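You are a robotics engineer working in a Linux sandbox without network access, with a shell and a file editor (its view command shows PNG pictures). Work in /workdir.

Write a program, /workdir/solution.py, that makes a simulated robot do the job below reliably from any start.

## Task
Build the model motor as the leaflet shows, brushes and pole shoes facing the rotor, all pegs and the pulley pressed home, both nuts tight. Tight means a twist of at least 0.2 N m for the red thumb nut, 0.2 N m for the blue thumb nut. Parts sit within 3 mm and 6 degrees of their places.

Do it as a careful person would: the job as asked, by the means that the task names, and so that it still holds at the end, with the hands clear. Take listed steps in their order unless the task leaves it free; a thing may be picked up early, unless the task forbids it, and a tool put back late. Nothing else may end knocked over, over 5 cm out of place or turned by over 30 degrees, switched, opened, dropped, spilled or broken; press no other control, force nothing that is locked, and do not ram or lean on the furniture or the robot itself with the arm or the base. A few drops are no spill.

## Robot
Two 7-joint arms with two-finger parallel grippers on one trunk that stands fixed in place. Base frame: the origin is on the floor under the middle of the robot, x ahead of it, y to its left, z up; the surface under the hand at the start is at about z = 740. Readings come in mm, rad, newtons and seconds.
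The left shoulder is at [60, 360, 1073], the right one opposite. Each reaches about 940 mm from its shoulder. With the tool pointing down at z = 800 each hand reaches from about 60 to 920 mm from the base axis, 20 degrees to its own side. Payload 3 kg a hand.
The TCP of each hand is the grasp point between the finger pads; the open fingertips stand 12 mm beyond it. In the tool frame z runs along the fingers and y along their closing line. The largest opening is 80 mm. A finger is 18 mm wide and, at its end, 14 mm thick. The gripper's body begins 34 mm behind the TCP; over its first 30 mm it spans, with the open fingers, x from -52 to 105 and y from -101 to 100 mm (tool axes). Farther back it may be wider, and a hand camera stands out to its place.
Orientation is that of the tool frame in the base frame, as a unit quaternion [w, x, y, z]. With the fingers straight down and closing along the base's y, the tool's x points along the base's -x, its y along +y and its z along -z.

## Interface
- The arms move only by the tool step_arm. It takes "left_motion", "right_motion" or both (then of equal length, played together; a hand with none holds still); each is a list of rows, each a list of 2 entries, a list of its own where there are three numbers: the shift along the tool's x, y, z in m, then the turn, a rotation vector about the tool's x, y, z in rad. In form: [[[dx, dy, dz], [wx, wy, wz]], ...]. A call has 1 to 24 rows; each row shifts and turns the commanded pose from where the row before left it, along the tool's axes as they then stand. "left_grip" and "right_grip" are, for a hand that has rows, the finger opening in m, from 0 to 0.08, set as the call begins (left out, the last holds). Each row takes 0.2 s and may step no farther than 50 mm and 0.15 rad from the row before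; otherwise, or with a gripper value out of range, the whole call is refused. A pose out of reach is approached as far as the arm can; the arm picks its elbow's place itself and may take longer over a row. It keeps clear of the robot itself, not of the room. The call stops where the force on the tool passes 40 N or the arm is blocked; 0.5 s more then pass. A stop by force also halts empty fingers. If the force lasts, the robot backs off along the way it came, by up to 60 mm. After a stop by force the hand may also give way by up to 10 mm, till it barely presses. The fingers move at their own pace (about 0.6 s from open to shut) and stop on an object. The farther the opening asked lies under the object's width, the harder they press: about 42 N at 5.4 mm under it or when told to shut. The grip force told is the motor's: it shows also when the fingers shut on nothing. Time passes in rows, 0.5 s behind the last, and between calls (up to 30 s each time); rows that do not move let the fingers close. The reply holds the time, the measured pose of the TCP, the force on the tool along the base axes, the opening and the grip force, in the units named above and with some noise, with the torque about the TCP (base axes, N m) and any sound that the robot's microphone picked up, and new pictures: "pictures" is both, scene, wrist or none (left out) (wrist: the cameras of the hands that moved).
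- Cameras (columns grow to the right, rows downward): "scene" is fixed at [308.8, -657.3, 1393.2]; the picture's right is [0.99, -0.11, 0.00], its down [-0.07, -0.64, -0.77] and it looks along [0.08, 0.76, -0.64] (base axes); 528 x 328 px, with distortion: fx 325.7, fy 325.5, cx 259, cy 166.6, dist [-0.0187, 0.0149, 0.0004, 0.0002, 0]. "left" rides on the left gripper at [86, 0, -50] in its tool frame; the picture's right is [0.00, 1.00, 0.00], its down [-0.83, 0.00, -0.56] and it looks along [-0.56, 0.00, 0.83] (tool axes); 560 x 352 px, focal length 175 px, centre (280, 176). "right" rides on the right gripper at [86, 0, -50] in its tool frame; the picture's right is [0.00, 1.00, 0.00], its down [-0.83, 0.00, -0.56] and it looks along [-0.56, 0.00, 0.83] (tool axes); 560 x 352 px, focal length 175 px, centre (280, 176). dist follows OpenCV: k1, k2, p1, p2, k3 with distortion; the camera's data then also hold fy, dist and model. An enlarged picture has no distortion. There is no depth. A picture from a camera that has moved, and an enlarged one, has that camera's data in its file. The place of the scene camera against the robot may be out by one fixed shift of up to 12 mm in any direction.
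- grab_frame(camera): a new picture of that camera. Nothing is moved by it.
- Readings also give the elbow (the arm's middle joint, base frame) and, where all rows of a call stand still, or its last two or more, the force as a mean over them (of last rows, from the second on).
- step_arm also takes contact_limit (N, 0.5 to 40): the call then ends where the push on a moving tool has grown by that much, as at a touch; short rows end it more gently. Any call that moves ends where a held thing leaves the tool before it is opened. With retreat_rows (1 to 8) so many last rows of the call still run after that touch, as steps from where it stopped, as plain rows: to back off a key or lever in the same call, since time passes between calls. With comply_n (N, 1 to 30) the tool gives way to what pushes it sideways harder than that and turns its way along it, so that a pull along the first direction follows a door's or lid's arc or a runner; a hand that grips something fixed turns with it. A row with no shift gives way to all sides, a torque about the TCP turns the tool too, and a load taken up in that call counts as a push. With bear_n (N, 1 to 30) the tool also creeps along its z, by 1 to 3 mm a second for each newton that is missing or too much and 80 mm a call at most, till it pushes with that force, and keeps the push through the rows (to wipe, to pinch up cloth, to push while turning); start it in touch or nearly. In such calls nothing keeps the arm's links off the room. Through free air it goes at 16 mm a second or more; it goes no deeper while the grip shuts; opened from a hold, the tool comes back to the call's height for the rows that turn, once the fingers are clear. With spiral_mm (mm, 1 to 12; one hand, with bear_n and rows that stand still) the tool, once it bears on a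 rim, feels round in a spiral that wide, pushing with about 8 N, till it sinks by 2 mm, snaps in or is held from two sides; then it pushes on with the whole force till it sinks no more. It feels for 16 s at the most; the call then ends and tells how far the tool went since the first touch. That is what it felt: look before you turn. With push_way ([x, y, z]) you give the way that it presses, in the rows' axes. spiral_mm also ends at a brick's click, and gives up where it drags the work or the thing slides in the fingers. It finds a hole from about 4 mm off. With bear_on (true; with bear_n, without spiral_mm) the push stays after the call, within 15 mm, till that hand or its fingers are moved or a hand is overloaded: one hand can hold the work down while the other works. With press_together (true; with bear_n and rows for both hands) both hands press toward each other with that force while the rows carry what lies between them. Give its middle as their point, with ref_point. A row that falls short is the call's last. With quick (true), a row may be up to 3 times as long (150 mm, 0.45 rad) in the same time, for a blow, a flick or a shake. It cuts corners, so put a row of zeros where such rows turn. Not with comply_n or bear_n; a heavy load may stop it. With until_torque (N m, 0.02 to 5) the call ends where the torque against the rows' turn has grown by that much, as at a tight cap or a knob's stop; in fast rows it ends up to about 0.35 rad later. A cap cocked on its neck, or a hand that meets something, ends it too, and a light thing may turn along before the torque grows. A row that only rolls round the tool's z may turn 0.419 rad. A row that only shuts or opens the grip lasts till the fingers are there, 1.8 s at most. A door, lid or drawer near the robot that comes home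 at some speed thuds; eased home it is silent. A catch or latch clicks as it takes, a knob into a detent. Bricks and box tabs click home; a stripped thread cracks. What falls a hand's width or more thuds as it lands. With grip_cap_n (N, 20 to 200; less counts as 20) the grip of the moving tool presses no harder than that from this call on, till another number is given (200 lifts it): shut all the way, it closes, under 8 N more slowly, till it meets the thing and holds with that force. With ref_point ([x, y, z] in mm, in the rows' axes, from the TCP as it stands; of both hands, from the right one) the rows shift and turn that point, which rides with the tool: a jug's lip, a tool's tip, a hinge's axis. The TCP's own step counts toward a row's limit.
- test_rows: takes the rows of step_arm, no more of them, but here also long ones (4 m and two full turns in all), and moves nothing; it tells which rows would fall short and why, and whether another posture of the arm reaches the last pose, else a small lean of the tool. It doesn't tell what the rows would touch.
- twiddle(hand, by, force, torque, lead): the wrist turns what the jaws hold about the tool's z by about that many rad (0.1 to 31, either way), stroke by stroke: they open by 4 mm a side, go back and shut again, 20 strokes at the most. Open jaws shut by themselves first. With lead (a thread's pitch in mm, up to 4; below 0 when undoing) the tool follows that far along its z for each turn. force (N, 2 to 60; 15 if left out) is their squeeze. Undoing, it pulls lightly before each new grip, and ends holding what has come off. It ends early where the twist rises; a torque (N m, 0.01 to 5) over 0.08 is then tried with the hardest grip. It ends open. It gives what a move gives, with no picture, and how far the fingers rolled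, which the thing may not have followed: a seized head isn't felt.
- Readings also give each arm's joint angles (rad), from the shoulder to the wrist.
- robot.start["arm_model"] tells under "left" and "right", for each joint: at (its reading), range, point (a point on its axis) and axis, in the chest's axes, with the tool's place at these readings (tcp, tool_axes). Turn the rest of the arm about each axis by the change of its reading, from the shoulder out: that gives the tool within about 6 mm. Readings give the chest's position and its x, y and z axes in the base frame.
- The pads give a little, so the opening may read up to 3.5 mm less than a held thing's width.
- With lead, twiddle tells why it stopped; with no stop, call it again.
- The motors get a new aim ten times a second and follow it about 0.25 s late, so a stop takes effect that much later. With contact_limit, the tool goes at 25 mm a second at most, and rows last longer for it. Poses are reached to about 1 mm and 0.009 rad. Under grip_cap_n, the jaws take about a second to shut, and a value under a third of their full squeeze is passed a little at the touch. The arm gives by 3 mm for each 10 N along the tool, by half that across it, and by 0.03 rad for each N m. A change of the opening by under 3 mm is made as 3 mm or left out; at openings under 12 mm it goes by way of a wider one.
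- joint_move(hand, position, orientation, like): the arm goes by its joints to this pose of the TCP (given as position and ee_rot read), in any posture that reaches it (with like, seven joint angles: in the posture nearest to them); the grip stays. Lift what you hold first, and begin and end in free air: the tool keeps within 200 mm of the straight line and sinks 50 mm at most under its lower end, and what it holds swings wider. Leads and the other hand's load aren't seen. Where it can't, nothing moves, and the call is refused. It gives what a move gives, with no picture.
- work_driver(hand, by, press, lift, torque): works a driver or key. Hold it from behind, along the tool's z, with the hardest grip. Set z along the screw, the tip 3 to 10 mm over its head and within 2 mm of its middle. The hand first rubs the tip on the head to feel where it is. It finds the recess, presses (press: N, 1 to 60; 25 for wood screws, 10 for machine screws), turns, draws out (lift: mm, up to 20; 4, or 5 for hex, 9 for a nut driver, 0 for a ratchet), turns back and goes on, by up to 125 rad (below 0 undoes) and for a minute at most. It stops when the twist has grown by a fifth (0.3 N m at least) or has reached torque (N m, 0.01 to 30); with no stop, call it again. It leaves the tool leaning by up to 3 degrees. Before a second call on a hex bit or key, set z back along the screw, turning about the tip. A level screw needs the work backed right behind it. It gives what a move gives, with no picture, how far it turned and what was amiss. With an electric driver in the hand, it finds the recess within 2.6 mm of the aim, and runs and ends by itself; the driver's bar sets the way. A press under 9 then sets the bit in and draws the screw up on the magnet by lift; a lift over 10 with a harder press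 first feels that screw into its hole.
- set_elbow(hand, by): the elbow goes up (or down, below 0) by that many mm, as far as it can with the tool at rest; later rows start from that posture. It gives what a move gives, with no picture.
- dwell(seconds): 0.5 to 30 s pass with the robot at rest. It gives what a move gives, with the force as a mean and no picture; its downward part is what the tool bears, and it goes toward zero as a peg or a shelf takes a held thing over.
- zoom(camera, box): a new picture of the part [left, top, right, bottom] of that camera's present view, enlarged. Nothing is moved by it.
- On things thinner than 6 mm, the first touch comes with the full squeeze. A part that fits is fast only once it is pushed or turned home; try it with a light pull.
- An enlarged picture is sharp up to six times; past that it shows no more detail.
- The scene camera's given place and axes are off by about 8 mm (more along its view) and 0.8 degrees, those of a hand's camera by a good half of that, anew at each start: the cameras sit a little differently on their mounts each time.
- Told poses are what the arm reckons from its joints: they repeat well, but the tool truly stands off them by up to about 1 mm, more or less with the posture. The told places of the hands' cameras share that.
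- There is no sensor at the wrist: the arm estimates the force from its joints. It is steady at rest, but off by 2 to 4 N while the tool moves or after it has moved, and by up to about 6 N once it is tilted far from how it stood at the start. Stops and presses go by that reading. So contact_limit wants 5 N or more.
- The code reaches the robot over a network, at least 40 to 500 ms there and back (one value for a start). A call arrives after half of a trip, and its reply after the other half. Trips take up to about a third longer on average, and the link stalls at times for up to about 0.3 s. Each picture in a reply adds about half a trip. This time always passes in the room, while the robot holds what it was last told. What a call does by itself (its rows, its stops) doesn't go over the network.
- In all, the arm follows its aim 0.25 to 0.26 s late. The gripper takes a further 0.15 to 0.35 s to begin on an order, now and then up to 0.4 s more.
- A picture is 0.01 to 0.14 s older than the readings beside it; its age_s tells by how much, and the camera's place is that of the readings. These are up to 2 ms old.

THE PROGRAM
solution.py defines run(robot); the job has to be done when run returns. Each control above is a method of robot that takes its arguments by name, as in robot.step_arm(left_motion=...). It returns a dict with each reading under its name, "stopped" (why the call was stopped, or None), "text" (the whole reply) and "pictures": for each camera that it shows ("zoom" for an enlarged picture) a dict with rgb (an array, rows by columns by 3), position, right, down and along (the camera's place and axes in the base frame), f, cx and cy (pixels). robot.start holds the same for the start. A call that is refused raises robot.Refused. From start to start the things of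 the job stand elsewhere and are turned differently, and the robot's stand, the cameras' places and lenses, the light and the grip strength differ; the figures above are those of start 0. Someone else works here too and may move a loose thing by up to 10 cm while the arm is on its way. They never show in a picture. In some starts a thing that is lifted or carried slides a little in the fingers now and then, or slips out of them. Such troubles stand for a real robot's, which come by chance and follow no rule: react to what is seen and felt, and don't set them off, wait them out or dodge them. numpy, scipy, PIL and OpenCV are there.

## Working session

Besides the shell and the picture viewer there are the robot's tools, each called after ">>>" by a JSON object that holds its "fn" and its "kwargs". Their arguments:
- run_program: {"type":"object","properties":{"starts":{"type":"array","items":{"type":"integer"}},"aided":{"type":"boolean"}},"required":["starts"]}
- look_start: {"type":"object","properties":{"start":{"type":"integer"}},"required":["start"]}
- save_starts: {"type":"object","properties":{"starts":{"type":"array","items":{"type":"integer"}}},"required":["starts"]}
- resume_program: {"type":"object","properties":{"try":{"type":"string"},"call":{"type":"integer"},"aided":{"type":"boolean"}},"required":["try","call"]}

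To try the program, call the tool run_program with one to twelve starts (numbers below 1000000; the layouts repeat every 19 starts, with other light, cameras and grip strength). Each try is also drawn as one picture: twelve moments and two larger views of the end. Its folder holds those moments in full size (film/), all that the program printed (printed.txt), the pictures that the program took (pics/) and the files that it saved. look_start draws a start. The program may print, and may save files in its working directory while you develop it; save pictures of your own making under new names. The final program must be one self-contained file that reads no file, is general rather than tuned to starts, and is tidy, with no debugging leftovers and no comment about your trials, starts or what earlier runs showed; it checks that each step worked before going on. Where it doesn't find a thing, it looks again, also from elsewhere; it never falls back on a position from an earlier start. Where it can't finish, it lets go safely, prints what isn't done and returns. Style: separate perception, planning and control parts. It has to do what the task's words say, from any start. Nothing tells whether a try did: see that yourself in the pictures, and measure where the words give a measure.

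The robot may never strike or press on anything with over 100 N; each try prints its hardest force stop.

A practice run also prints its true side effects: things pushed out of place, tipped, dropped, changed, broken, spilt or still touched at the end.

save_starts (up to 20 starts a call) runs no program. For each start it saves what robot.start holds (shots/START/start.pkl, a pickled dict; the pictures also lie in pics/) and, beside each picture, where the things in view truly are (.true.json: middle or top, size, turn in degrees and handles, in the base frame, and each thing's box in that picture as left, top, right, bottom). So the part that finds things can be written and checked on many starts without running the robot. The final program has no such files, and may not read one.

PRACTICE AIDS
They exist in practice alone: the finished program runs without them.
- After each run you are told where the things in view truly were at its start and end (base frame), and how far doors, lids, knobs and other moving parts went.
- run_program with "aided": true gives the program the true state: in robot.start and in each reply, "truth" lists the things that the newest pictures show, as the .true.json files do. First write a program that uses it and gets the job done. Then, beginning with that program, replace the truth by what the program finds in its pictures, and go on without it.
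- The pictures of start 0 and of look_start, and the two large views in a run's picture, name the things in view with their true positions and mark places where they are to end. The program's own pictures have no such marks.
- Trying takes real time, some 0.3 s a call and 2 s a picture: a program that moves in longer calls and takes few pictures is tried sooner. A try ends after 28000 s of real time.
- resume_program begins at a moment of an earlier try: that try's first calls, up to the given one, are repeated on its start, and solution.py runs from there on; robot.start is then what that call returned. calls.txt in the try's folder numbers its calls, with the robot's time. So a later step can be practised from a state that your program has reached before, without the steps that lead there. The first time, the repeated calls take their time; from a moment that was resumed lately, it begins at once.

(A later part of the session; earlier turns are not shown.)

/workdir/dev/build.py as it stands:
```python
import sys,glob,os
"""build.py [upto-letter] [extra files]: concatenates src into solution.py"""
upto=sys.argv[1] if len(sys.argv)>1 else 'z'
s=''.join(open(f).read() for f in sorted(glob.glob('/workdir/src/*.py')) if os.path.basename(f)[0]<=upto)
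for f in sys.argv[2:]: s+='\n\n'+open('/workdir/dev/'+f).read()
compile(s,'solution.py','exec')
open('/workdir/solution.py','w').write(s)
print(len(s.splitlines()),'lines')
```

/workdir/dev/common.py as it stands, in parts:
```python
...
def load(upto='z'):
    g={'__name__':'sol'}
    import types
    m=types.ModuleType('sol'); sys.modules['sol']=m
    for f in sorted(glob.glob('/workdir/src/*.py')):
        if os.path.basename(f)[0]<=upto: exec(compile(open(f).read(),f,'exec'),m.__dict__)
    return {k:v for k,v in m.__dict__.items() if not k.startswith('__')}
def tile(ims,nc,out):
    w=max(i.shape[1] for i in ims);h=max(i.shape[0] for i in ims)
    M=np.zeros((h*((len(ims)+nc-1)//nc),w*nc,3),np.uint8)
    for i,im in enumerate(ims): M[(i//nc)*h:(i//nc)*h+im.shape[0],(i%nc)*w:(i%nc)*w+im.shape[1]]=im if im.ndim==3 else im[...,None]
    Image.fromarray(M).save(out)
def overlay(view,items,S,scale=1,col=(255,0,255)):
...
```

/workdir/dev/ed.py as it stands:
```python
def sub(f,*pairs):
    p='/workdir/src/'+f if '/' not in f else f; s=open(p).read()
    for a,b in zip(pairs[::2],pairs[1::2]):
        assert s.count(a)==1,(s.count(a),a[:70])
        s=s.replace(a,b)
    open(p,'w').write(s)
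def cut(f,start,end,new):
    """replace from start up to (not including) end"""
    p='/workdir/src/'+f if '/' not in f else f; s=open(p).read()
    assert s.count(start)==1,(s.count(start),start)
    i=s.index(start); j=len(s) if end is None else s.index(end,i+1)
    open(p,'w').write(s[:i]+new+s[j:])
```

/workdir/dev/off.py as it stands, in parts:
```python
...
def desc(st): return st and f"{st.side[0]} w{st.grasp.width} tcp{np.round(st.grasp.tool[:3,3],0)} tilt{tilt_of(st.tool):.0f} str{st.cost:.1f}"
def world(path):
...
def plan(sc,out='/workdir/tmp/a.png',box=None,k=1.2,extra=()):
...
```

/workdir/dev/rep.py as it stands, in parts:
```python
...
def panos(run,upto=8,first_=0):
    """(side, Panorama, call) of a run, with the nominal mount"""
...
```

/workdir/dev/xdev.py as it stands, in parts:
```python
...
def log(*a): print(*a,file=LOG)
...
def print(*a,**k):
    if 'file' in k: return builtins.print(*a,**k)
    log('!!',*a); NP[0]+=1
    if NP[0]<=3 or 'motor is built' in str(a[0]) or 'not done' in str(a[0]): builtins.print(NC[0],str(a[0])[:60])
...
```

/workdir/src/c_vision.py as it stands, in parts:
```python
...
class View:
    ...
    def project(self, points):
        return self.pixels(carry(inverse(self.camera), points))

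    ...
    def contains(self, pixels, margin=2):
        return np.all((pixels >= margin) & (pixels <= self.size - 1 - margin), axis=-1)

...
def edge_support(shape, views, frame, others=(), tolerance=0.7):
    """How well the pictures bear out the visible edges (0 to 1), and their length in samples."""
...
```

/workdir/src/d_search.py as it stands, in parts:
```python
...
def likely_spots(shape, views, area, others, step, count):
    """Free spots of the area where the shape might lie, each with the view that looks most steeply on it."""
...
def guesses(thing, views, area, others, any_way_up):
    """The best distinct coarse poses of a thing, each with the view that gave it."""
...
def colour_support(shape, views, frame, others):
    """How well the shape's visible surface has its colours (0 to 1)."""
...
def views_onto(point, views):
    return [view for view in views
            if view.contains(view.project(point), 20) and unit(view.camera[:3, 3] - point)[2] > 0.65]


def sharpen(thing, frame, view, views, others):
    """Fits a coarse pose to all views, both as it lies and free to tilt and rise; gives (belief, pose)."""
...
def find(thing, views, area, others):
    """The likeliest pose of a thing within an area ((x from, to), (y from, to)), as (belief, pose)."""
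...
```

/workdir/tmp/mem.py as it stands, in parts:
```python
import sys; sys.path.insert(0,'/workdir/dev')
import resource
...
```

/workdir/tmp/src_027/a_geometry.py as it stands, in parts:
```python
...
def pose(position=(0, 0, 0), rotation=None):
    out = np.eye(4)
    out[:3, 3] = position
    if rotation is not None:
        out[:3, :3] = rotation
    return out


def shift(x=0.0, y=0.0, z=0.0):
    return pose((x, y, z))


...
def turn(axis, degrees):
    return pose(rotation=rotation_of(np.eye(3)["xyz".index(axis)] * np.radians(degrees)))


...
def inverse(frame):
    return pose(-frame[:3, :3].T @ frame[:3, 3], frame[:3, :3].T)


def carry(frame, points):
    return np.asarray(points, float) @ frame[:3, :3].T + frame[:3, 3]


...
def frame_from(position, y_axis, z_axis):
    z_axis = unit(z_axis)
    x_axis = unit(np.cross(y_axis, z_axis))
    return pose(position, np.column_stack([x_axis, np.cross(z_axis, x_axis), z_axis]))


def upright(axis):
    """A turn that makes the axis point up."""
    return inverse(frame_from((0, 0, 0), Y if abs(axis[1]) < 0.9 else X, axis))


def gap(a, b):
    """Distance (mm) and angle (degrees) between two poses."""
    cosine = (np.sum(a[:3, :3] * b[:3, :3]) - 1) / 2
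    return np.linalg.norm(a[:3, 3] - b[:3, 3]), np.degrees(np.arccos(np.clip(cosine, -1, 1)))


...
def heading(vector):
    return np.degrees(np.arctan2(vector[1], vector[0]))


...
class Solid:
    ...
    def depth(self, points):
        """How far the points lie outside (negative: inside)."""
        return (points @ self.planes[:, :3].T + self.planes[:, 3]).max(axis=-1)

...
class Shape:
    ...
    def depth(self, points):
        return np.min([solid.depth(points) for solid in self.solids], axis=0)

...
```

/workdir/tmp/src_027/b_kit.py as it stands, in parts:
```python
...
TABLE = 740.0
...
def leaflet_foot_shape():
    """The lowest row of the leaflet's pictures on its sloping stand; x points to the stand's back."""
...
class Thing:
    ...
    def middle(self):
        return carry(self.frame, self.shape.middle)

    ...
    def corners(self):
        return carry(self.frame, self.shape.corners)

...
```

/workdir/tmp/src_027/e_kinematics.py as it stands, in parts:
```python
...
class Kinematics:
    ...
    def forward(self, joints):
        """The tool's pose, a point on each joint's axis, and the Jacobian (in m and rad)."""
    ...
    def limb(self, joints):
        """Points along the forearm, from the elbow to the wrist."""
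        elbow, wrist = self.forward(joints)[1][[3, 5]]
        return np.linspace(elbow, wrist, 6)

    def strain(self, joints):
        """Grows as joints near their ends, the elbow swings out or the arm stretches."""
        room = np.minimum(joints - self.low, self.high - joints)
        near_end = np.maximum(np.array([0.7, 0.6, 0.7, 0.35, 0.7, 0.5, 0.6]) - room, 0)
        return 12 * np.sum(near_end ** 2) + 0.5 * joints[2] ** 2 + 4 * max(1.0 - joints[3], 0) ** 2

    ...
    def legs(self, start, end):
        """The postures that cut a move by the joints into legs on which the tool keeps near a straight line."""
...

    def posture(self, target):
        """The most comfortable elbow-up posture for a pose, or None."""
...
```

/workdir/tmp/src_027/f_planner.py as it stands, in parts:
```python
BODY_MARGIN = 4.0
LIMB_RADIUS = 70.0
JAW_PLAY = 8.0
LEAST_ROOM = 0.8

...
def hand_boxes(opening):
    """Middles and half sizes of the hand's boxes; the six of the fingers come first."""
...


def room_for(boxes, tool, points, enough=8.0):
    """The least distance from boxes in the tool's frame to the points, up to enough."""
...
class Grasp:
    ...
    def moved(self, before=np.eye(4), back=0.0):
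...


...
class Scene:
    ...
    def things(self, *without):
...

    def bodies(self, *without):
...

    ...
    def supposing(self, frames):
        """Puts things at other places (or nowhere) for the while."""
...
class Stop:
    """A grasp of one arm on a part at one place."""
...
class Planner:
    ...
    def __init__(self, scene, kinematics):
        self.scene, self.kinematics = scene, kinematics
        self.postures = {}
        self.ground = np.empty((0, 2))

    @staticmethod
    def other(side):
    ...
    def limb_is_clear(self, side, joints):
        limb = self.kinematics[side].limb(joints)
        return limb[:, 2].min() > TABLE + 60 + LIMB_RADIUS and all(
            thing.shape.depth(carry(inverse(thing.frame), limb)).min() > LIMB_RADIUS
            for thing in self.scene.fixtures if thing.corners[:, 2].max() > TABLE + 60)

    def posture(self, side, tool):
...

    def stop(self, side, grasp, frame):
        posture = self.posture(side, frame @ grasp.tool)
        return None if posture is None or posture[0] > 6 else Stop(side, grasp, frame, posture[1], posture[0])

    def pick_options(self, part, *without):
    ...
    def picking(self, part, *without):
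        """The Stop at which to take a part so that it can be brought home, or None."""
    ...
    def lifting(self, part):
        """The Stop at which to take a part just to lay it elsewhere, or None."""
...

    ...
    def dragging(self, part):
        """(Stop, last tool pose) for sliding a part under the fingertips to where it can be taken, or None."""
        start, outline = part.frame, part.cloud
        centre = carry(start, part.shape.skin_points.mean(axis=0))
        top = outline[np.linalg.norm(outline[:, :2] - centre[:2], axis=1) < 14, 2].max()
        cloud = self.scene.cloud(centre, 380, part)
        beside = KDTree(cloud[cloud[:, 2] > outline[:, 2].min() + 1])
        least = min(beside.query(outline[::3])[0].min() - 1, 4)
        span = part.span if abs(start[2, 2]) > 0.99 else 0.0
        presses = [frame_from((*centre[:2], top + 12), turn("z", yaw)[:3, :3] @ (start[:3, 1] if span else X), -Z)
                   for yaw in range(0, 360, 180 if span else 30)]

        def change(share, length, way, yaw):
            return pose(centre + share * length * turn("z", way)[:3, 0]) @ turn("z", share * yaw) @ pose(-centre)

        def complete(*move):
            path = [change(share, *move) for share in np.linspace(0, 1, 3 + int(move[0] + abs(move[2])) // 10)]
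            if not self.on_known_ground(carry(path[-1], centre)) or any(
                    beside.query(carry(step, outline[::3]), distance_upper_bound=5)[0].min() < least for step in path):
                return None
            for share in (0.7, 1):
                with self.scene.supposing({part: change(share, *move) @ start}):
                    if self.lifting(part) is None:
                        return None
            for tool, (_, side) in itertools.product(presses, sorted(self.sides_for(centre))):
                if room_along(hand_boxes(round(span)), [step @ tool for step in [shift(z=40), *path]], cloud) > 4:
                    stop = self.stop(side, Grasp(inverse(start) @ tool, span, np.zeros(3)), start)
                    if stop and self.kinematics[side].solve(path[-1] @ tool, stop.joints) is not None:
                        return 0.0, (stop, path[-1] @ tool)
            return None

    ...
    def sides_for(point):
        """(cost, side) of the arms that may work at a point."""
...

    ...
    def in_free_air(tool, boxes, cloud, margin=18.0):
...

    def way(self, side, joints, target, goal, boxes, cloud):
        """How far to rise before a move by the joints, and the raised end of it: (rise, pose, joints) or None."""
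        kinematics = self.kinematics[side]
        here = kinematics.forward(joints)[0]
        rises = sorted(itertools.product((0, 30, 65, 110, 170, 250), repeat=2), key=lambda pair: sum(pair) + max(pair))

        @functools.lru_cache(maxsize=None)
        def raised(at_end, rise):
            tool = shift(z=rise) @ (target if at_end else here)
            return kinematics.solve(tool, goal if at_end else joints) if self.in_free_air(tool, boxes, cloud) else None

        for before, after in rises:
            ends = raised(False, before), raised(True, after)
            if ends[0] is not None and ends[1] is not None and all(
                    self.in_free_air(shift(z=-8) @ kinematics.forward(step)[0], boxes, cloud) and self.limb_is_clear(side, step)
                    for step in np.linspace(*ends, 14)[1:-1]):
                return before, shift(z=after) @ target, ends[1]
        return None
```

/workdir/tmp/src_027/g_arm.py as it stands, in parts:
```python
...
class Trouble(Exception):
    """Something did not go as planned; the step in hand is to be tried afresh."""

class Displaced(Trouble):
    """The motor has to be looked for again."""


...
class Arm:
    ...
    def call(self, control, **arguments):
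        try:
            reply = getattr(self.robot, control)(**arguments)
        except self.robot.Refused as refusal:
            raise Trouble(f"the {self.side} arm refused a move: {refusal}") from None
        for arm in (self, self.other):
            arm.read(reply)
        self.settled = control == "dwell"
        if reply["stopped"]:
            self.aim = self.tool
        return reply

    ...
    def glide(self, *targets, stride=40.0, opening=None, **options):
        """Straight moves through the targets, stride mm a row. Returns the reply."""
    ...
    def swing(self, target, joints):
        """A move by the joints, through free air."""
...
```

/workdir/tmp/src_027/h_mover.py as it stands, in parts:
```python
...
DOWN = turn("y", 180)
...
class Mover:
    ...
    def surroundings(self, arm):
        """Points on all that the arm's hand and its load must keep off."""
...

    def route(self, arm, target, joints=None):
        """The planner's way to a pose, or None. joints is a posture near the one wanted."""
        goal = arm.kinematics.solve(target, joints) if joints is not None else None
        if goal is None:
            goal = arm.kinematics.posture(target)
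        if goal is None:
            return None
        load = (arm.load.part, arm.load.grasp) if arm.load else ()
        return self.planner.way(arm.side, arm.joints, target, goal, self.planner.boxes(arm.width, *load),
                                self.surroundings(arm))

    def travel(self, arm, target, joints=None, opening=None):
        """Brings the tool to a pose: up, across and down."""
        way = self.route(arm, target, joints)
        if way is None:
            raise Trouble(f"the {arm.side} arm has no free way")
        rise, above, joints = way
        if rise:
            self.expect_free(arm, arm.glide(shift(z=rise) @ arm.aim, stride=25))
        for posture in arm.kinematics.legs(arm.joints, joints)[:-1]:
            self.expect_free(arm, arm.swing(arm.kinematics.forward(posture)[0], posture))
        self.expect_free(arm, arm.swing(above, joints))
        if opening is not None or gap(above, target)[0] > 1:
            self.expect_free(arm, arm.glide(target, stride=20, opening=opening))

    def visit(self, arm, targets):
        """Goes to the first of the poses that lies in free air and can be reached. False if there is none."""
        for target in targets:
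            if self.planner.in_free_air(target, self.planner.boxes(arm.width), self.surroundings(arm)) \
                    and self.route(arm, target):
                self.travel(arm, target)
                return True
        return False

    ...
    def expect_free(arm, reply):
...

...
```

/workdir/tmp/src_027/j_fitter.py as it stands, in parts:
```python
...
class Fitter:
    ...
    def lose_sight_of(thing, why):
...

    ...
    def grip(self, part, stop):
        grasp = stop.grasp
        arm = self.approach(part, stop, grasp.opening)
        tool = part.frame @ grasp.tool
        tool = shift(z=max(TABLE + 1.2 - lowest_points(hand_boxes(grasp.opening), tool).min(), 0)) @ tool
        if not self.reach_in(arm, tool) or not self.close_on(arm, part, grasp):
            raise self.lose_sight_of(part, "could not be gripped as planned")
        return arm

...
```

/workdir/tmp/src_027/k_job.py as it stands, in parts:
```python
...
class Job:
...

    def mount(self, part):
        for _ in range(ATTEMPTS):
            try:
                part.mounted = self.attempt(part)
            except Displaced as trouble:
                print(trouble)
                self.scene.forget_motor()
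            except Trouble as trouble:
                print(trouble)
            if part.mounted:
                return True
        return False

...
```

>>> {"fn": "resume_program", "kwargs": {"try": "027_start16", "call": 197}}

```text
start 16: the program ran to its end; ended at 545 s after 25 calls; force stops 0; side effects: mo white post is still touched; picture: runs/029_start16/film.png
truly, at the start (base frame, mm): motor rotor middle [465.0, -61.0, 770.0], turned 179.0 degrees; field coil middle [487.0, 157.0, 753.0], turned 46.0 degrees; field coil middle [429.0, -215.0, 753.0], turned 100.0 degrees; steel bridge middle [562.0, 255.0, 745.0], turned 71.0 degrees; black bearing post middle [641.0, 22.0, 751.0], turned -90.0 degrees; white bearing post middle [484.0, -306.0, 747.0], turned 149.0 degrees; black bearing cap middle [575.0, 233.0, 756.0], turned -109.0 degrees; white bearing cap middle [634.0, -414.0, 747.0], turned -164.0 degrees; orange pulley middle [499.0, -435.0, 762.0], turned 156.0 degrees; yellow brush holder middle [689.0, -47.0, 747.0], turned -92.0 degrees; green brush holder middle [573.0, -229.0, 747.0], turned -86.0 degrees; red pole shoe middle [754.0, -25.0, 755.0], turned 148.0 degrees; blue pole shoe middle [728.0, -390.0, 753.0], turned -61.0 degrees; red thumb nut middle [746.0, 132.0, 747.0], turned -85.0 degrees; blue thumb nut middle [480.0, -503.0, 747.0], turned 175.0 degrees; motor parts holder middle [625.0, 106.0, 750.0], turned -90.0 degrees
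truly, at the end (base frame, mm): motor rotor middle [465.0, -61.0, 770.0], turned 179.0 degrees; field coil middle [487.0, 157.0, 753.0], turned 46.0 degrees; field coil middle [429.0, -215.0, 753.0], turned 100.0 degrees; steel bridge middle [562.0, 255.0, 745.0], turned 71.0 degrees; black bearing post middle [600.0, -26.0, 776.0], turned -90.0 degrees; white bearing post middle [483.0, -305.0, 823.0], turned 116.0 degrees; black bearing cap middle [575.0, 233.0, 756.0], turned -109.0 degrees; white bearing cap middle [634.0, -414.0, 747.0], turned -164.0 degrees; orange pulley middle [499.0, -435.0, 762.0], turned 156.0 degrees; yellow brush holder middle [745.0, 48.0, 747.0], turned -26.0 degrees; green brush holder middle [494.0, -229.0, 747.0], turned -86.0 degrees; red pole shoe middle [754.0, -25.0, 755.0], turned 148.0 degrees; blue pole shoe middle [728.0, -390.0, 753.0], turned -61.0 degrees; red thumb nut middle [746.0, 132.0, 747.0], turned -85.0 degrees; blue thumb nut middle [480.0, -503.0, 747.0], turned 175.0 degrees; pulley rest middle [498.0, -434.0, 745.0], turned -113.0 degrees
```

```bash
cd /workdir; ls runs | tail -2; cut -c1-200 runs/029_start16/log.txt
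```

```text
028_start16
029_start16
[ 0.16  0.15 -0.02  2.66 -0.01  0.33  0.69] [-0.59 -0.13 -0.03  2.38 -0.01  0.88 -0.62] [ 449.6  639.5 1010. ]
199 joint_move REFUSED it found no way there; nothing moved
plain refused [ 0.67  0.41  0.03  2.15  1.54  0.57 -2.25]
 200 485.4 join r  [ 478.3 -302.3  846.9] F [-0.3  0.1 -0.5] w 47.0 
tiny OK [ 0.16  0.1  -0.02  2.66 -0.01  0.38  0.69] [ 0.16  0.15 -0.02  2.66 -0.01  0.33  0.69]
back
 201 486.4 join r  [ 478.2 -302.   891.3] F [ 0.5  0.2 -0.9] w 47.0 
 202 487.4 step r  [ 478.6 -302.1  831.6] F [-0.1 -0.2  0.1] w 47.0 
 203 492.2 join r  [495.7  57.6 969.1] F [-1.  -1.3 -0.6] w 47.0 
high end OK [ 0.63  0.19  0.07  2.21  1.3   0.59 -1.97] [ 0.67  0.41  0.03  2.15  1.54  0.57 -2.25]
back
 204 496.7 join r  [ 478.1 -302.6  891. ] F [ 0.8  0.4 -0.4] w 47.0 
 205 497.8 step r  [ 477.8 -302.   831.3] F [ 0.3  0.  -0.4] w 47.0 
 206 499.0 step r  [ 478.  -302.4  931.4] F [ 0.2 -0.1 -0.5] w 47.0 
 207 503.8 join r  [496.5  57.9 868.8] F [-1.6 -1.7  0.8] w 47.0 
high start OK [ 0.65  0.41  0.05  2.15  1.54  0.56 -2.25] [ 0.67  0.41  0.03  2.15  1.54  0.57 -2.25]
back
 208 508.7 join r  [ 478.3 -302.2  891.7] F [ 0.8 -0.2 -1.1] w 47.0 
 209 509.7 step r  [ 478.3 -302.4  831.6] F [-0.2  0.1  1. ] w 47.0 
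 210 511.0 step r  [ 478.  -302.5  931.7] F [ 0.2 -1.4 -1.3] w 47.0 
 211 515.4 join r  [496.1  58.  968.8] F [-1.  -2.1 -0.6] w 47.0 
high both OK [ 0.65  0.2   0.04  2.21  1.3   0.59 -1.97] [ 0.67  0.41  0.03  2.15  1.54  0.57 -2.25]
back
 212 520.0 join r  [ 478.2 -303.   891.1] F [ 0.1 -0.6 -0.8] w 47.0 
 213 521.0 step r  [ 478.2 -302.5  831.6] F [-0.4 -0.3 -0.6] w 47.0 
 214 523.8 join r  [ 516.5 -147.3  841.7] F [ 0.2 -1.9 -0.2] w 47.0 
half OK [ 0.43  0.28 -0.01  2.4   0.77  0.45 -0.78] [ 0.42  0.28  0.    2.4   0.77  0.45 -0.78]
back
 215 526.6 join r  [ 478.  -302.3  891.5] F [-0.3  0.7 -0.8] w 47.0 
 216 527.8 step r  [ 478.3 -302.4  831.3] F [ 0.2 -0.4 -1.2] w 47.0 
 217 530.7 join r  [496.   58.1 868.9] F [-0.8 -2.1  0.7] w 47.0 
j7 OK [ 0.67  0.41  0.03  2.15  1.54  0.57 -0.74] [ 0.67  0.41  0.03  2.15  1.54  0.57 -0.75]
back
 218 533.6 join r  [ 478.5 -302.5  891.4] F [-0.4 -0.6 -1.5] w 47.0 
 219 534.7 step r  [ 478.4 -302.2  831.9] F [-0.3 -0.5 -0.5] w 47.0 
 220 539.4 join r  [486.5  35.9 855.3] F [-1.4 -0.4  0.3] w 47.0 
j5 OK [ 0.62  0.41  0.08  2.15  0.77  0.56 -2.23] [ 0.67  0.41  0.03  2.15  0.8   0.57 -2.25]
back
 221 544.2 join r  [ 478.  -302.1  891.5] F [0.1 0.1 0.5] w 47.0 
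 222 545.2 step r  [ 478.  -302.3  832.1] F [-1.  -0.3 -0.3] w 47.0 
== end 222 0.82579876
```

```bash
cd /workdir; cat > dev/h1.py <<'E'
def _run():
    sc,pl,mv=job.scene,job.planner,job.mover
    R=mv.arms['right']; L=mv.arms['left']; K=L.kinematics
    R.swing(shift(450,-640,1010)@DOWN,R.kinematics.posture(shift(450,-640,1010)@DOWN))
    for z in (860,):
      for x in (250,290,330,380,440):
        for y in (100,0,-100,-200,-300,-400):
            t=shift(x,y,z)@DOWN; j=K.posture(t)
            if j is None: log('>',x,y,'none'); continue
            l=np.linspace(*K.forward(j)[1][[3,5]],20)
            try: L.swing(t,j); ok='ok  '+str(round(np.abs(L.joints-j).max(),2))
            except Trouble: ok='REF'
            log('>',x,y,ok,'elbow',l[0].round(),'wrist',l[-1].round(),'near',round(np.linalg.norm(l[:,:2],axis=1).min()),'strain',round(K.strain(j),1))
job.run=_run
E
echo "dict(hook='h1.py')" > dev/cfg.txt; python3 dev/build.py z xdev.py
```

```text
2778 lines
```

>>> {"fn": "run_program", "kwargs": {"starts": [0]}}

```text
start 0: the program ran to its end; ended at 47 s after 29 calls; force stops 0; side effects: none; picture: runs/030_start0/film.png
truly, at the start (base frame, mm): motor rotor middle [383.0, 22.0, 770.0], turned -179.0 degrees; field coil middle [411.0, 184.0, 753.0], turned -107.0 degrees; field coil middle [334.0, -107.0, 753.0], turned 161.0 degrees; steel bridge middle [667.0, 113.0, 745.0], turned -175.0 degrees; black bearing post middle [372.0, 328.0, 747.0], turned 15.0 degrees; white bearing post middle [344.0, -222.0, 747.0], turned 105.0 degrees; black bearing cap middle [308.0, 90.0, 747.0], turned 36.0 degrees; white bearing cap middle [416.0, -135.0, 747.0], turned -151.0 degrees; orange pulley middle [450.0, -249.0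, 762.0], turned -173.0 degrees; yellow brush holder middle [475.0, 409.0, 747.0], turned 35.0 degrees; green brush holder middle [302.0, -34.0, 747.0], turned -156.0 degrees; red pole shoe middle [639.0, -42.0, 755.0], turned 118.0 degrees; blue pole shoe middle [600.0, 28.0, 753.0], turned 161.0 degrees; red thumb nut middle [347.0, 161.0, 747.0], turned -115.0 degrees; blue thumb nut middle [467.0, -314.0, 747.0], turned -96.0 degrees; motor parts holder middle [525.0, -155.0, 750.0], turned -90.0 degrees
truly, at the end (base frame, mm): motor rotor middle [383.0, 22.0, 770.0], turned -179.0 degrees; field coil middle [411.0, 184.0, 753.0], turned -107.0 degrees; field coil middle [334.0, -107.0, 753.0], turned 161.0 degrees; steel bridge middle [667.0, 113.0, 745.0], turned -175.0 degrees; black bearing post middle [372.0, 328.0, 747.0], turned 15.0 degrees; white bearing post middle [344.0, -222.0, 747.0], turned 105.0 degrees; black bearing cap middle [308.0, 90.0, 747.0], turned 36.0 degrees; white bearing cap middle [416.0, -135.0, 747.0], turned -151.0 degrees; orange pulley middle [450.0, -249.0, 762.0], turned -173.0 degrees; yellow brush holder middle [475.0, 409.0, 747.0], turned 35.0 degrees; green brush holder middle [302.0, -34.0, 747.0], turned -156.0 degrees; red pole shoe middle [639.0, -42.0, 755.0], turned 118.0 degrees; blue pole shoe middle [600.0, 28.0, 753.0], turned 161.0 degrees; red thumb nut middle [347.0, 161.0, 747.0], turned -115.0 degrees; blue thumb nut middle [467.0, -314.0, 747.0], turned -96.0 degrees; pulley rest middle [448.0, -250.0, 745.0], turned -83.0 degrees
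truly, parts that move: teal kit box inner wall turns from 90 (shut) to 0 (open) degrees: 0 at the start, 0 to 0 on the way, 0 at the end
```

```bash
cd /workdir; grep '^>' runs/030_start0/log.txt
```

```text
> 250 100 ok  0.04 elbow [  74.  341. 1399.] wrist [ 198.  171. 1067.] near 262 strain 1.0
> 250 0 ok  0.14 elbow [ 102.  280. 1387.] wrist [ 209.   78. 1067.] near 221 strain 0.0
> 250 -100 ok  0.03 elbow [ 118.  220. 1363.] wrist [ 216.  -19. 1067.] near 193 strain 0.0
> 250 -200 ok  0.02 elbow [ 127.  164. 1325.] wrist [ 222. -117. 1067.] near 173 strain 0.0
> 250 -300 REF elbow [ 132.  109. 1268.] wrist [ 226. -215. 1067.] near 157 strain 0.0
> 250 -400 REF elbow [ 136.   55. 1162.] wrist [ 229. -315. 1067.] near 146 strain 0.0
> 290 100 ok  0.02 elbow [  90.  326. 1396.] wrist [ 232.  166. 1067.] near 284 strain 0.5
> 290 0 ok  0.11 elbow [ 117.  272. 1382.] wrist [ 243.   74. 1067.] near 244 strain 0.0
> 290 -100 ok  0.02 elbow [ 132.  216. 1357.] wrist [ 251.  -21. 1067.] near 215 strain 0.0
> 290 -200 ok  0.0 elbow [ 142.  161. 1318.] wrist [ 257. -119. 1067.] near 192 strain 0.0
> 290 -300 REF elbow [ 148.  107. 1259.] wrist [ 261. -217. 1067.] near 175 strain 0.0
> 290 -400 REF elbow [ 153.   54. 1138.] wrist [ 264. -316. 1067.] near 162 strain 0.1
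> 330 100 ok  0.12 elbow [ 109.  313. 1393.] wrist [ 267.  161. 1067.] near 301 strain 0.2
> 330 0 ok  0.03 elbow [ 132.  264. 1377.] wrist [ 277.   70. 1067.] near 264 strain 0.0
> 330 -100 ok  0.02 elbow [ 148.  211. 1350.] wrist [ 285.  -24. 1067.] near 234 strain 0.0
> 330 -200 ok  0.01 elbow [ 158.  157. 1310.] wrist [ 292. -121. 1067.] near 211 strain 0.0
> 330 -300 ok  0.02 elbow [ 165.  105. 1247.] wrist [ 297. -219. 1067.] near 192 strain 0.0
> 330 -400 REF elbow [ 169.   53. 1088.] wrist [ 300. -317. 1067.] near 177 strain 1.0
> 380 100 ok  0.07 elbow [ 133.  300. 1386.] wrist [ 312.  155. 1067.] near 317 strain 0.0
> 380 0 ok  0.01 elbow [ 154.  255. 1368.] wrist [ 322.   66. 1067.] near 284 strain 0.0
> 380 -100 ok  0.04 elbow [ 168.  205. 1339.] wrist [ 330.  -28. 1067.] near 255 strain 0.0
> 380 -200 ok  0.0 elbow [ 178.  153. 1296.] wrist [ 336. -124. 1067.] near 231 strain 0.0
> 380 -300 ok  0.02 elbow [ 185.  102. 1228.] wrist [ 341. -221. 1067.] near 211 strain 0.0
> 380 -400 none
> 440 100 ok  0.07 elbow [ 165.  288. 1374.] wrist [ 367.  150. 1067.] near 331 strain 0.0
> 440 0 ok  0.01 elbow [ 181.  245. 1354.] wrist [ 376.   60. 1067.] near 303 strain 0.0
> 440 -100 ok  0.02 elbow [ 194.  198. 1323.] wrist [ 384.  -32. 1067.] near 276 strain 0.0
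> 440 -200 ok  0.01 elbow [ 204.  148. 1276.] wrist [ 391. -127. 1067.] near 252 strain 0.0
> 440 -300 ok  0.02 elbow [ 211.   98. 1196.] wrist [ 396. -224. 1067.] near 233 strain 0.0
> 440 -400 none
```

```bash
cd /workdir; cat > tmp/e.py <<'E'
import sys; sys.path.insert(0,'/workdir/dev')
from ed import *
sub('g_arm.py','''class Displaced(Trouble):''','''class Refusal(Trouble):
    """The arm has declined a move, and has not moved."""


class Displaced(Trouble):''','raise Trouble(f"the {self.side} arm refused','raise Refusal(f"the {self.side} arm refused')
sub('h_mover.py','def route(self, arm, target, joints=None):','def route(self, arm, target, joints=None, headroom=0):',
'''                                self.surroundings(arm))

    def travel''','''                                self.surroundings(arm), headroom)

    def travel''')
cut('h_mover.py','''        """Brings the tool to a pose: up, across and down."""''','''    def visit(''','''        """Brings the tool to a pose: up, across and down; higher up if the arm declines."""
        for headroom in (0, 40, 90):
            way = self.route(arm, target, joints, headroom)
            if way is None:
                break
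            rise, above, goal = way
            if rise:
                self.expect_free(arm, arm.glide(shift(z=rise) @ arm.aim, stride=25))
            with contextlib.suppress(Refusal):
                for posture in arm.kinematics.legs(arm.joints, goal)[:-1]:
                    self.expect_free(arm, arm.swing(arm.kinematics.forward(posture)[0], posture))
                self.expect_free(arm, arm.swing(above, goal))
                if opening is not None or gap(above, target)[0] > 1:
                    self.expect_free(arm, arm.glide(target, stride=20, opening=opening))
                return
        self.planner.shun(arm.side, target)
        raise Refusal(f"the {arm.side} arm has no free way")

''')
sub('h_mover.py','''                self.travel(arm, target)
                return True''','''                with contextlib.suppress(Refusal):
                    self.travel(arm, target)
                    return True''')
sub('f_planner.py','LIMB_RADIUS = 70.0\n','LIMB_RADIUS = 70.0\nTRUNK_RADIUS = 120.0\n',
'''        self.ground = np.empty((0, 2))
''','''        self.ground = np.empty((0, 2))
        self.shunned = []
''',
'''        return limb[:, 2].min() > TABLE + 60 + LIMB_RADIUS and all(
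            thing.shape.depth(carry(inverse(thing.frame), limb)).min() > LIMB_RADIUS
            for thing in self.scene.fixtures if thing.corners[:, 2].max() > TABLE + 60)
''','''        rooms = [limb[:, 2].min() - TABLE - 60, np.linalg.norm(limb[:, :2], axis=1).min() - TRUNK_RADIUS]
        rooms += [thing.shape.depth(carry(inverse(thing.frame), limb)).min()
                  for thing in self.scene.fixtures if thing.corners[:, 2].max() > TABLE + 60]
        return min(rooms) > LIMB_RADIUS
''',
'''    def stop(self, side, grasp, frame):
        posture = self.posture(side, frame @ grasp.tool)
        return None if posture is None or posture[0] > 6 else Stop(side, grasp, frame, posture[1], posture[0])
''','''    def shun(self, side, tool):
        """Notes a pose at which an arm had no success, so that further plans rather take others."""
        self.shunned.append((side, tool))

    def stop(self, side, grasp, frame):
        tool = frame @ grasp.tool
        posture = self.posture(side, tool)
        if posture is None or posture[0] > 6:
            return None
        failures = sum(by == side and np.all(np.less(gap(tool, place), (100, 20))) for by, place in self.shunned)
        return Stop(side, grasp, frame, posture[1], posture[0] + 4 * failures)
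''',
'def way(self, side, joints, target, goal, boxes, cloud):','def way(self, side, joints, target, goal, boxes, cloud, headroom):',
'''self.in_free_air(shift(z=-8) @ kinematics.forward(step)[0], boxes, cloud) and self.limb_is_clear(side, step)
                    for step''','''self.in_free_air(shift(z=-8 - headroom) @ kinematics.forward(step)[0], boxes, cloud)
                    and self.limb_is_clear(side, step) for step''')
sub('j_fitter.py','''            raise self.lose_sight_of(part, "could not be gripped as planned")''','''            self.planner.shun(arm.side, tool)
            raise self.lose_sight_of(part, "could not be gripped as planned")''')
sub('k_job.py','''    def mount(self, part):
''','''    def mount(self, part):
        self.planner.shunned.clear()
''')
E
python3 tmp/e.py; cat > tmp/t.py <<'E'
import sys; sys.path.insert(0,'/workdir/dev')
from off import *
sc,pl=world('027_start13/ck4'); p=sc.parts[4]; t=time.time(); print(desc(pl.picking(p)),time.time()-t)
# coverage near the shoulder
for q in sc.parts: 
    if not q.mounted: q.keep=q.frame; q.frame=None
sc.fixtures=[]
for k in (4,6,8,10,12,13):
    p=sc.parts[k]; out=[]
    for x in (245,280,320):
        row=''
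        for y in range(-150,-520,-50):
            n=0
            for yaw in (0,45,90,135):
                F=turn('z',yaw)@upright(p.rests[0][0]); c=carry(F,p.shape.corners); m=carry(F,p.shape.middle)
                p.frame=shift(x-m[0],y-m[1],TABLE-c[:,2].min())@F
                n+=pl.lifting(p) is not None
            row+=str(n)
        out.append(row)
    p.frame=None
    print(p.name,out)
E
python3 tmp/t.py
```

```text
l w14.5 tcp[10.  3.  8.] tilt15 str0.0 1.5665369033813477
white cap ['44434344', '44444444', '44444444']
yellow brush holder ['44434344', '44444444', '44444444']
red pole shoe ['44444444', '44444444', '44444444']
first coil ['44444444', '44444444', '44444400']
bridge ['44432344', '44444444', '44444444']
red nut ['44444444', '44444440', '44444000']
```

```bash
cd /workdir; grep -v '^ [0-9]' runs/027_start2/log.txt | sed -n '/surveyed/,$p' | cut -c1-170 | grep -v '^  look.*True\|^  motor\|load.*False' | head -70
```

```text
== surveyed call 92
  dragging yellow brush holder 13s None
  picking yellow brush holder 0s None
!! no hand can take the yellow brush holder
  dragging yellow brush holder 10s None
  picking yellow brush holder 0s None
!! no hand can take the yellow brush holder
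  dragging yellow brush holder 8s None
  picking yellow brush holder 0s None
!! no hand can take the yellow brush holder
  dragging yellow brush holder 8s None
  picking yellow brush holder 0s None
!! no hand can take the yellow brush holder
  dragging blue pole shoe 2s ('r w0.0 tcp[ -0. -25.  39.] tilt0 str0.3 at[ 458. -336.  781.]', '[-17.3 -10.    0. ][0. 0. 0.]')
== 0 black post call 105
  picking black post 3s l w48 tcp[10.  0. 12.] tilt15 str0.0 at[585.  39. 757.]
  placing black post 0s None
  handover black post 3s ['l w48 tcp[10. -0. 12.] tilt53 str0.0 at[450. 131. 872.]', 'r w14 tcp[ 0.  0. 30.] tilt53 str0.0 at[450. 110. 876.]']
!! the black post has slipped out of the left hand
  find black post 0.72 (array([545.,  70., 747.]), array([ 1., -0., -0.]))
  picking black post 2s None
  picking black post 2s None
  picking black post 2s None
  laying black post 0s l w48 tcp[ 8. -0. 29.] tilt1 str0.0 at[465. 132. 774.]
  picking black post 3s l w48 tcp[10.  0.  8.] tilt0 str0.0 at[480. 147. 778.]
  placing black post 0s None
  handover black post 1s ['l w48 tcp[10. -0.  8.] tilt45 str0.0 at[450. 134. 837.]', 'r w48 tcp[ 0.  0. 35.] tilt45 str0.0 at[450. 108. 849.]']
  placing black post 0s r w48 tcp[ 0.  0. 35.] tilt1 str0.0 at[450.  24. 797.]
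  seat 202 proud=0.07 sup 0.76 base [-0.1  0.2 -0.1][ 0. -0.  0.] felt [-0.4  0.5 -0.2]
== 1 white post call 202
  picking white post 2s r w48 tcp[10.  0.  8.] tilt0 str0.0 at[ 594. -198.  757.]
  placing white post 0s None
  handover white post 2s ['r w48 tcp[10. -0.  8.] tilt52 str0.0 at[450. 107. 867.]', 'l w48 tcp[-1.  0. 32.] tilt52 str0.0 at[450. 130. 879.]']
  placing white post 0s l w48 tcp[-1.  0. 32.] tilt15 str0.0 at[ 450. -107.  794.]
  seat 253 proud=0.11 sup 0.78 base [ 0.1 -0.1  0.1][-0. -0. -0.] felt [0.3 0.3 0.1]
== 2 rotor call 253
  picking rotor 1s r w40 tcp[10.  0.  0.] tilt0 str0.0 at[290. -39. 770.]
  placing rotor 0s r w40 tcp[10. -0.  0.] tilt1 str0.0 at[450. -61. 798.]
  seat 285 proud=0.15 sup 0.56 base [ 0.3 -0.2 -0. ][ 0.  -0.1  0. ] felt [-0.1  0.1  0.6]
== 3 black cap call 285
  picking black cap 2s l w47.5 tcp[9. 0. 2.] tilt11 str0.0 at[475. 280. 763.]
  placing black cap 0s None
  handover black cap 1s ['l w47.5 tcp[9. 0. 2.] tilt60 str0.0 at[450. 129. 908.]', 'r w13.5 tcp[-0. -0. 18.] tilt60 str0.0 at[450. 111. 909.]']
302 joint_move REFUSED it found no way there; nothing moved
!! the left arm refused a move: it found no way there; nothing moved
  placing black cap 0s None
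  handover black cap 1s ['l w47.5 tcp[9. 0. 2.] tilt60 str0.0 at[450. 129. 908.]', 'r w13.5 tcp[-0. -0. 18.] tilt60 str0.0 at[450. 111. 909.]']
303 joint_move REFUSED it found no way there; nothing moved
!! the left arm refused a move: it found no way there; nothing moved
  placing black cap 0s None
  handover black cap 1s ['l w47.5 tcp[9. 0. 2.] tilt60 str0.0 at[450. 129. 908.]', 'r w13.5 tcp[-0. -0. 18.] tilt60 str0.0 at[450. 111. 909.]']
304 joint_move REFUSED it found no way there; nothing moved
!! the left arm refused a move: it found no way there; nothing moved
  placing black cap 0s None
  handover black cap 1s ['l w47.5 tcp[9. 0. 2.] tilt60 str0.0 at[450. 129. 908.]', 'r w13.5 tcp[-0. -0. 18.] tilt60 str0.0 at[450. 111. 909.]']
305 joint_move REFUSED it found no way there; nothing moved
!! the left arm refused a move: it found no way there; nothing moved
  laying black cap 0s l w47.5 tcp[9. 0. 2.] tilt30 str0.0 at[475. 167. 779.]
!! not done: black cap, white cap, pulley, yellow brush holder, green brush holder, red pole shoe, blue pole shoe, first coil, second coil, bridge, red nut, blue nut
== end 313 219.891525524
```

```bash
cd /workdir; ls -t dev | head -40 | tr '\n' ' '; ls shots | tr '\n' ' '; ls runs/*/ck_s.pkl | tr '\n' ' '; cat > tmp/t.py <<'E'
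import sys; sys.path.insert(0,'/workdir/dev')
from off import *
sc,pl=world('027_start2/ck_s'); plan(sc,box=(230,760,-480,380),k=1.1)
print([(t.name,t.middle.round()) for t in sc.parts[6:8] if t.frame is not None])
E
python3 tmp/t.py
```

```text
cfg.txt h1.py xdev.py rep.py quiet.md lg off.py ed.py pl.py dbg.py det.py sv.py x2.py cal3.py truth.py x1.py xlib.py build.py kin.py dims.py cal2.py common.py cal1.py tile.py explore.py 0 1 10 11 12 13 14 15 16 17 18 2 3 4 5 6 7 8 9 runs/017_start0/ck_s.pkl runs/023_start0/ck_s.pkl runs/024_start0/ck_s.pkl runs/025_start0/ck_s.pkl runs/027_start13/ck_s.pkl runs/027_start16/ck_s.pkl runs/027_start17/ck_s.pkl runs/027_start2/ck_s.pkl runs/027_start3/ck_s.pkl [('yellow brush holder', array([411.,  89., 747.])), ('green brush holder', array([ 248., -257.,  747.]))]
```

View /workdir/tmp/a.png

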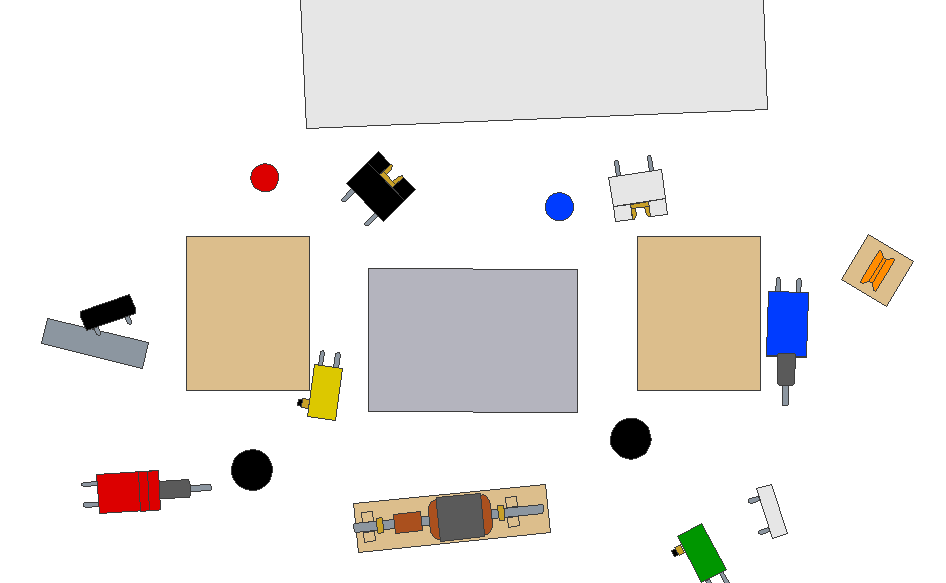

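```bash
cd /workdir; cat > tmp/t.py <<'E'
import sys; sys.path.insert(0,'/workdir/dev')
from off import *
sc,pl=world('027_start2/ck_s'); part=sc.parts[6]; self=pl
start, outline = part.frame, part.cloud
centre = carry(start, part.shape.skin_points.mean(axis=0))
top = outline[np.linalg.norm(outline[:, :2] - centre[:2], axis=1) < 14, 2].max()
cloud = self.scene.cloud(centre, 380, part)
beside = KDTree(cloud[cloud[:, 2] > outline[:, 2].min() + 1])
least = min(beside.query(outline[::3])[0].min() - 1, 4); print(centre,top,least)
for way in (150,180,210,240,270):
  for L in (20,35,55):
    ch=pose(L*turn('z',way)[:3,0])
    d=min(beside.query(carry(pose(s*L*turn('z',way)[:3,0]),outline[::3]))[0].min() for s in np.linspace(0,1,6))
    with sc.supposing({part:ch@start}): l=pl.lifting(part)
    print(way,L,round(d,1),desc(l))
for yaw in range(0,180,30):
    tool=frame_from((*centre[:2], top + 12), turn("z", yaw)[:3, :3] @ X, -Z)
    print(yaw,room_for(hand_boxes(0),tool,cloud))
E
python3 tmp/t.py
```

```text
[404.69  85.98 746.86] 753.4995091433478 0.5746794402272983
150 20 0.6 l w25.5 tcp[10.  0. 20.] tilt0 str0.0
150 35 0.5 l w25.5 tcp[ 7.  0. 20.] tilt0 str0.0
150 55 0.7 l w25.5 tcp[ 7.  0. 14.] tilt0 str0.0
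180 20 1.6 l w25.5 tcp[10.  0. 20.] tilt0 str0.0
180 35 1.6 l w25.5 tcp[ 7.  0. 20.] tilt0 str0.0
180 55 1.6 l w25.5 tcp[ 7.  0. 20.] tilt0 str0.0
210 20 1.6 None
210 35 1.6 l w25.5 tcp[ 7.  0. 20.] tilt0 str0.0
210 55 1.6 l w25.5 tcp[ 7.  0. 20.] tilt0 str0.0
240 20 1.6 None
240 35 1.2 None
240 55 0.4 None
270 20 1.6 None
270 35 1.2 None
270 55 0.4 None
0 3.809551771018249
30 0.0
60 0.0
90 0.0
120 0.0
150 2.228046795435132
```

```bash
cd /workdir; cat > tmp/e.py <<'E'
import sys; sys.path.insert(0,'/workdir/dev')
from ed import *
sub('f_planner.py','''        presses = [frame_from((*centre[:2], top + 12), turn("z", yaw)[:3, :3] @ (start[:3, 1] if span else X), -Z)
                   for yaw in range(0, 360, 180 if span else 30)]
''','''        presses = [frame_from((*centre[:2], top + 12), turn("z", yaw)[:3, :3] @ (start[:3, 1] if span else X), -Z) @ shift(x)
                   for x in (0, -3, 3) for yaw in range(0, 360, 180 if span else 15)]
        presses.sort(key=lambda tool: -room_for(hand_boxes(round(span)), tool, cloud, 5))
''','''itertools.product(presses, sorted(self.sides_for(centre)))''','''itertools.product(presses[:24], sorted(self.sides_for(centre)))''',
'''[shift(z=40), *path]], cloud) > 4:''','''[shift(z=40), *path]], cloud) > 2:''')
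E
python3 tmp/e.py; grep -v '^ [0-9]' runs/027_start3/log.txt | grep -A3 'find black post' | cut -c1-150 | head -12; grep 'find bridge\|find black cap' runs/027_start16/log.txt;  cat > tmp/t.py <<'E'
import sys; sys.path.insert(0,'/workdir/dev')
from rep import *
sc,pl=world('027_start2/ck_s'); t=time.time(); r=pl.dragging(sc.parts[6]); print(desc(r[0]),time.time()-t)
ims=[]
for run,pt in(('027_start3',(670,290,750)),('027_start16',(562,255,745))):
    V=[p for _,p,_ in panos(run)]; k=0
    for v in V:
        u=v.project(np.array(pt,float))
        if v.contains(u,30) and k<3:
            k+=1; ims.append(cv2.getRectSubPix(v.rgb,(220,180),tuple(u.tolist())))
    ims+= [ims[-1]*0]*(3-k)
tile([cv2.resize(i,None,fx=1.4,fy=1.4) for i in ims],3,'/workdir/tmp/a.png')
E
python3 tmp/t.py
```

```text
  find black post 0.40 (array([ 471., -524.,  778.]), array([ 0.13, -0.7 , -0.7 ]))
  find white post 0.65 (array([ 578., -306.,  747.]), array([ 1., -0., -0.]))
  find yellow brush holder 0.82 (array([383., 240., 747.]), array([ 1.,  0., -0.]))
  find green brush holder 0.72 (array([ 407., -233.,  747.]), array([-1.,  0.,  0.]))
--
  find black post 0.37 (array([ 477., -524.,  773.]), array([ 0.13,  0.52, -0.85]))
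  find black post 0.37 (array([ 477., -524.,  773.]), array([ 0.13,  0.52, -0.85]))
== surveyed call 105
== 0 black post call 105
  find rotor 0.69 (array([368.,   6., 770.]), array([ 0., -0.,  1.]))
  find black post 0.39 (array([ 286., -106.,  770.]), array([-0.23,  0.09, -0.97]))
  find black post 0.39 (array([ 286., -106.,  770.]), array([-0.23,  0.09, -0.97]))
  find bridge 0.64 (array([ 607., -158.,  808.]), array([-0.1 ,  0.99,  0.04]))
  find black cap 0.63 (array([575., 234., 756.]), array([0.92, 0.39, 0.  ]))
l w0.0 tcp[19. -2. 22.] tilt0 str0.0 0.8880634307861328
```

View /workdir/tmp/a.png

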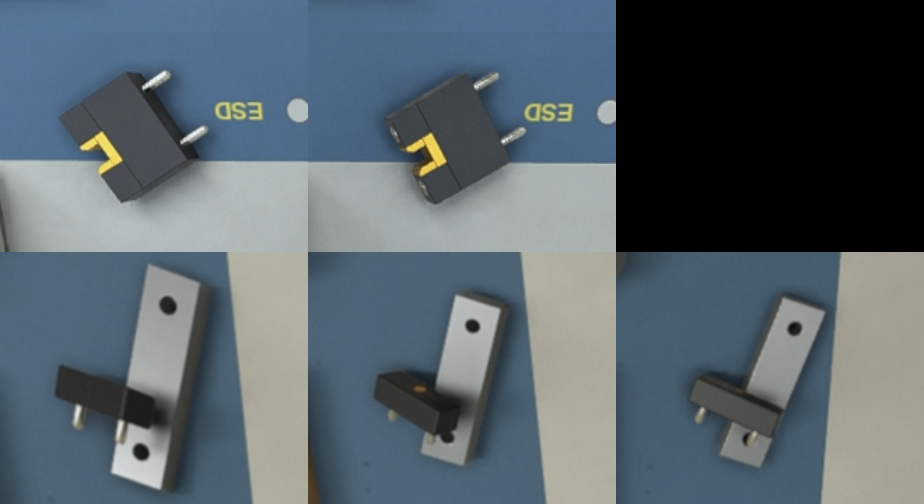

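```bash
cd /workdir; cat > tmp/t.py <<'E'
import sys; sys.path.insert(0,'/workdir/dev')
from rep import *
def views(run):
    st=pickle.load(open(f'/workdir/runs/{run}/ck_s.pkl','rb')); P=panos(run)
    for s,v,_ in P: v.camera=v.tool@st['arms'][s][0]
    return [v for _,v,_ in P]
for run,k,pt in(('027_start3',0,(670,290,750)),('027_start16',12,(562,255,745))):
    sc,pl=world(run+'/ck_s'); V=views(run); p=sc.parts[k]
    print([(f.name,f.middle.round(),round(heading(f.frame[:3,0]))) for f in sc.fixtures],sc.base.middle)
    others=[t.body for t in sc.things() if t not in sc.parts]
    area=((pt[0]-50,pt[0]+50),(pt[1]-50,pt[1]+50))
    for o in (others,[],sc.bodies(p)):
        b,f=find(p,V,area,o); print(b,f is not None and carry(f,p.shape.middle))
    b,f=find(p,V,area,[]); W=views_onto(np.array(pt,float),V)
    print(edge_support(p.shape,W,f,[],1.2),colour_support(p.shape,W,f,[]))
    x,y,_=sc.base.middle; area=(x - 290, x + 280), (y - 520, y + 520)
    sp,ch=likely_spots(p.shape,V,area,[],3,100000); d=np.linalg.norm(sp-pt,axis=1); print('rank',np.flatnonzero(d<12)[:3],len(sp))
    for fr,v in guesses(p,V,area,others,False): print(carry(fr,p.shape.middle).round(),round(sharpen(p,fr,v,V,others)[0],2))
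E
python3 tmp/t.py
```

```text
[('leaflet', array([785., 102., 872.]), 0), ('pulley rest', array([ 457., -341.,  745.]), -83)] [499.98   0.4  751.15]
0.23286905341350064 [670.49 285.34 765.9 ]
0.7029602231636058 [670.63 289.53 747.07]
0.23286905341350064 [670.49 285.34 765.9 ]
(np.float64(0.6629602231636059), np.float64(770.8968499899341)) 0.6800465047203643
rank [0 1 2] 29329
[670. 290. 747.] 0.04
[('leaflet', array([905.,  41., 872.]), 10), ('rotor rest', array([465., -64., 756.]), -91), ('pulley rest', array([ 499., -435.,  745.]), -113)] [599.54 -99.94 750.43]
0.7249961558865745 [561.41 255.04 746.09]
0.7249961558865745 [561.41 255.04 746.09]
0.7706724442814371 [561.41 255.04 746.1 ]
(np.float64(0.7249961558865796), np.float64(1069.4101307472279)) 0.7283464545710151
rank [13270 15238 16166] 58100
[ 398. -142.  745.] 0.28
[ 398. -433.  745.] 0.27
[ 398. -162.  745.] 0.27
[538. -99. 765.] 0.28
[ 398. -178.  745.] 0.28
[ 398. -209.  745.] 0.28
```

```bash
cd /workdir; cat >> dev/rep.py <<'E'
def views(run):
    st=pickle.load(open(f'/workdir/runs/{run}/ck_s.pkl','rb')); P=panos(run)
    for s,v,_ in P: v.camera=v.tool@st['arms'][s][0]
    return [v for _,v,_ in P]
E
grep 'find leaflet' runs/027_start{2,3,13,16,17}/log.txt | cut -c1-120; cat > tmp/t.py <<'E'
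import sys; sys.path.insert(0,'/workdir/dev')
from rep import *
run='027_start3'; sc,pl=world(run+'/ck_s'); V=views(run)
tile([overlay(V[k],[(leaflet_foot_shape(),sc.fixtures[0].frame)],S,0.8)[:330] for k in (3,7)],1,'/workdir/tmp/a.png')
E
python3 tmp/t.py
```

```text
runs/027_start2/log.txt:  find leaflet 0.65 (array([677.,  -9., 788.]), array([ 0., -0.,  1.]))
runs/027_start2/log.txt:  find leaflet 0.66 (array([ 680., -107.,  788.]), array([-0.,  0.,  1.]))
runs/027_start3/log.txt:  find leaflet 0.56 (array([717.,  96., 788.]), array([-0., -0.,  1.]))
runs/027_start3/log.txt:  find leaflet 0.66 (array([714., 101., 788.]), array([-0., -0.,  1.]))
runs/027_start13/log.txt:  find leaflet 0.64 (array([692., -80., 788.]), array([-0., -0.,  1.]))
runs/027_start13/log.txt:  find leaflet 0.82 (array([695., -81., 788.]), array([-0.,  0.,  1.]))
runs/027_start16/log.txt:  find leaflet 0.79 (array([854., -69., 788.]), array([0., 0., 1.]))
runs/027_start16/log.txt:  find leaflet 0.59 (array([836.,  29., 788.]), array([-0., -0.,  1.]))
runs/027_start17/log.txt:  find leaflet 0.60 (array([729., -56., 788.]), array([-0., -0.,  1.]))
runs/027_start17/log.txt:  find leaflet 0.79 (array([733., -56., 788.]), array([-0., -0.,  1.]))
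```

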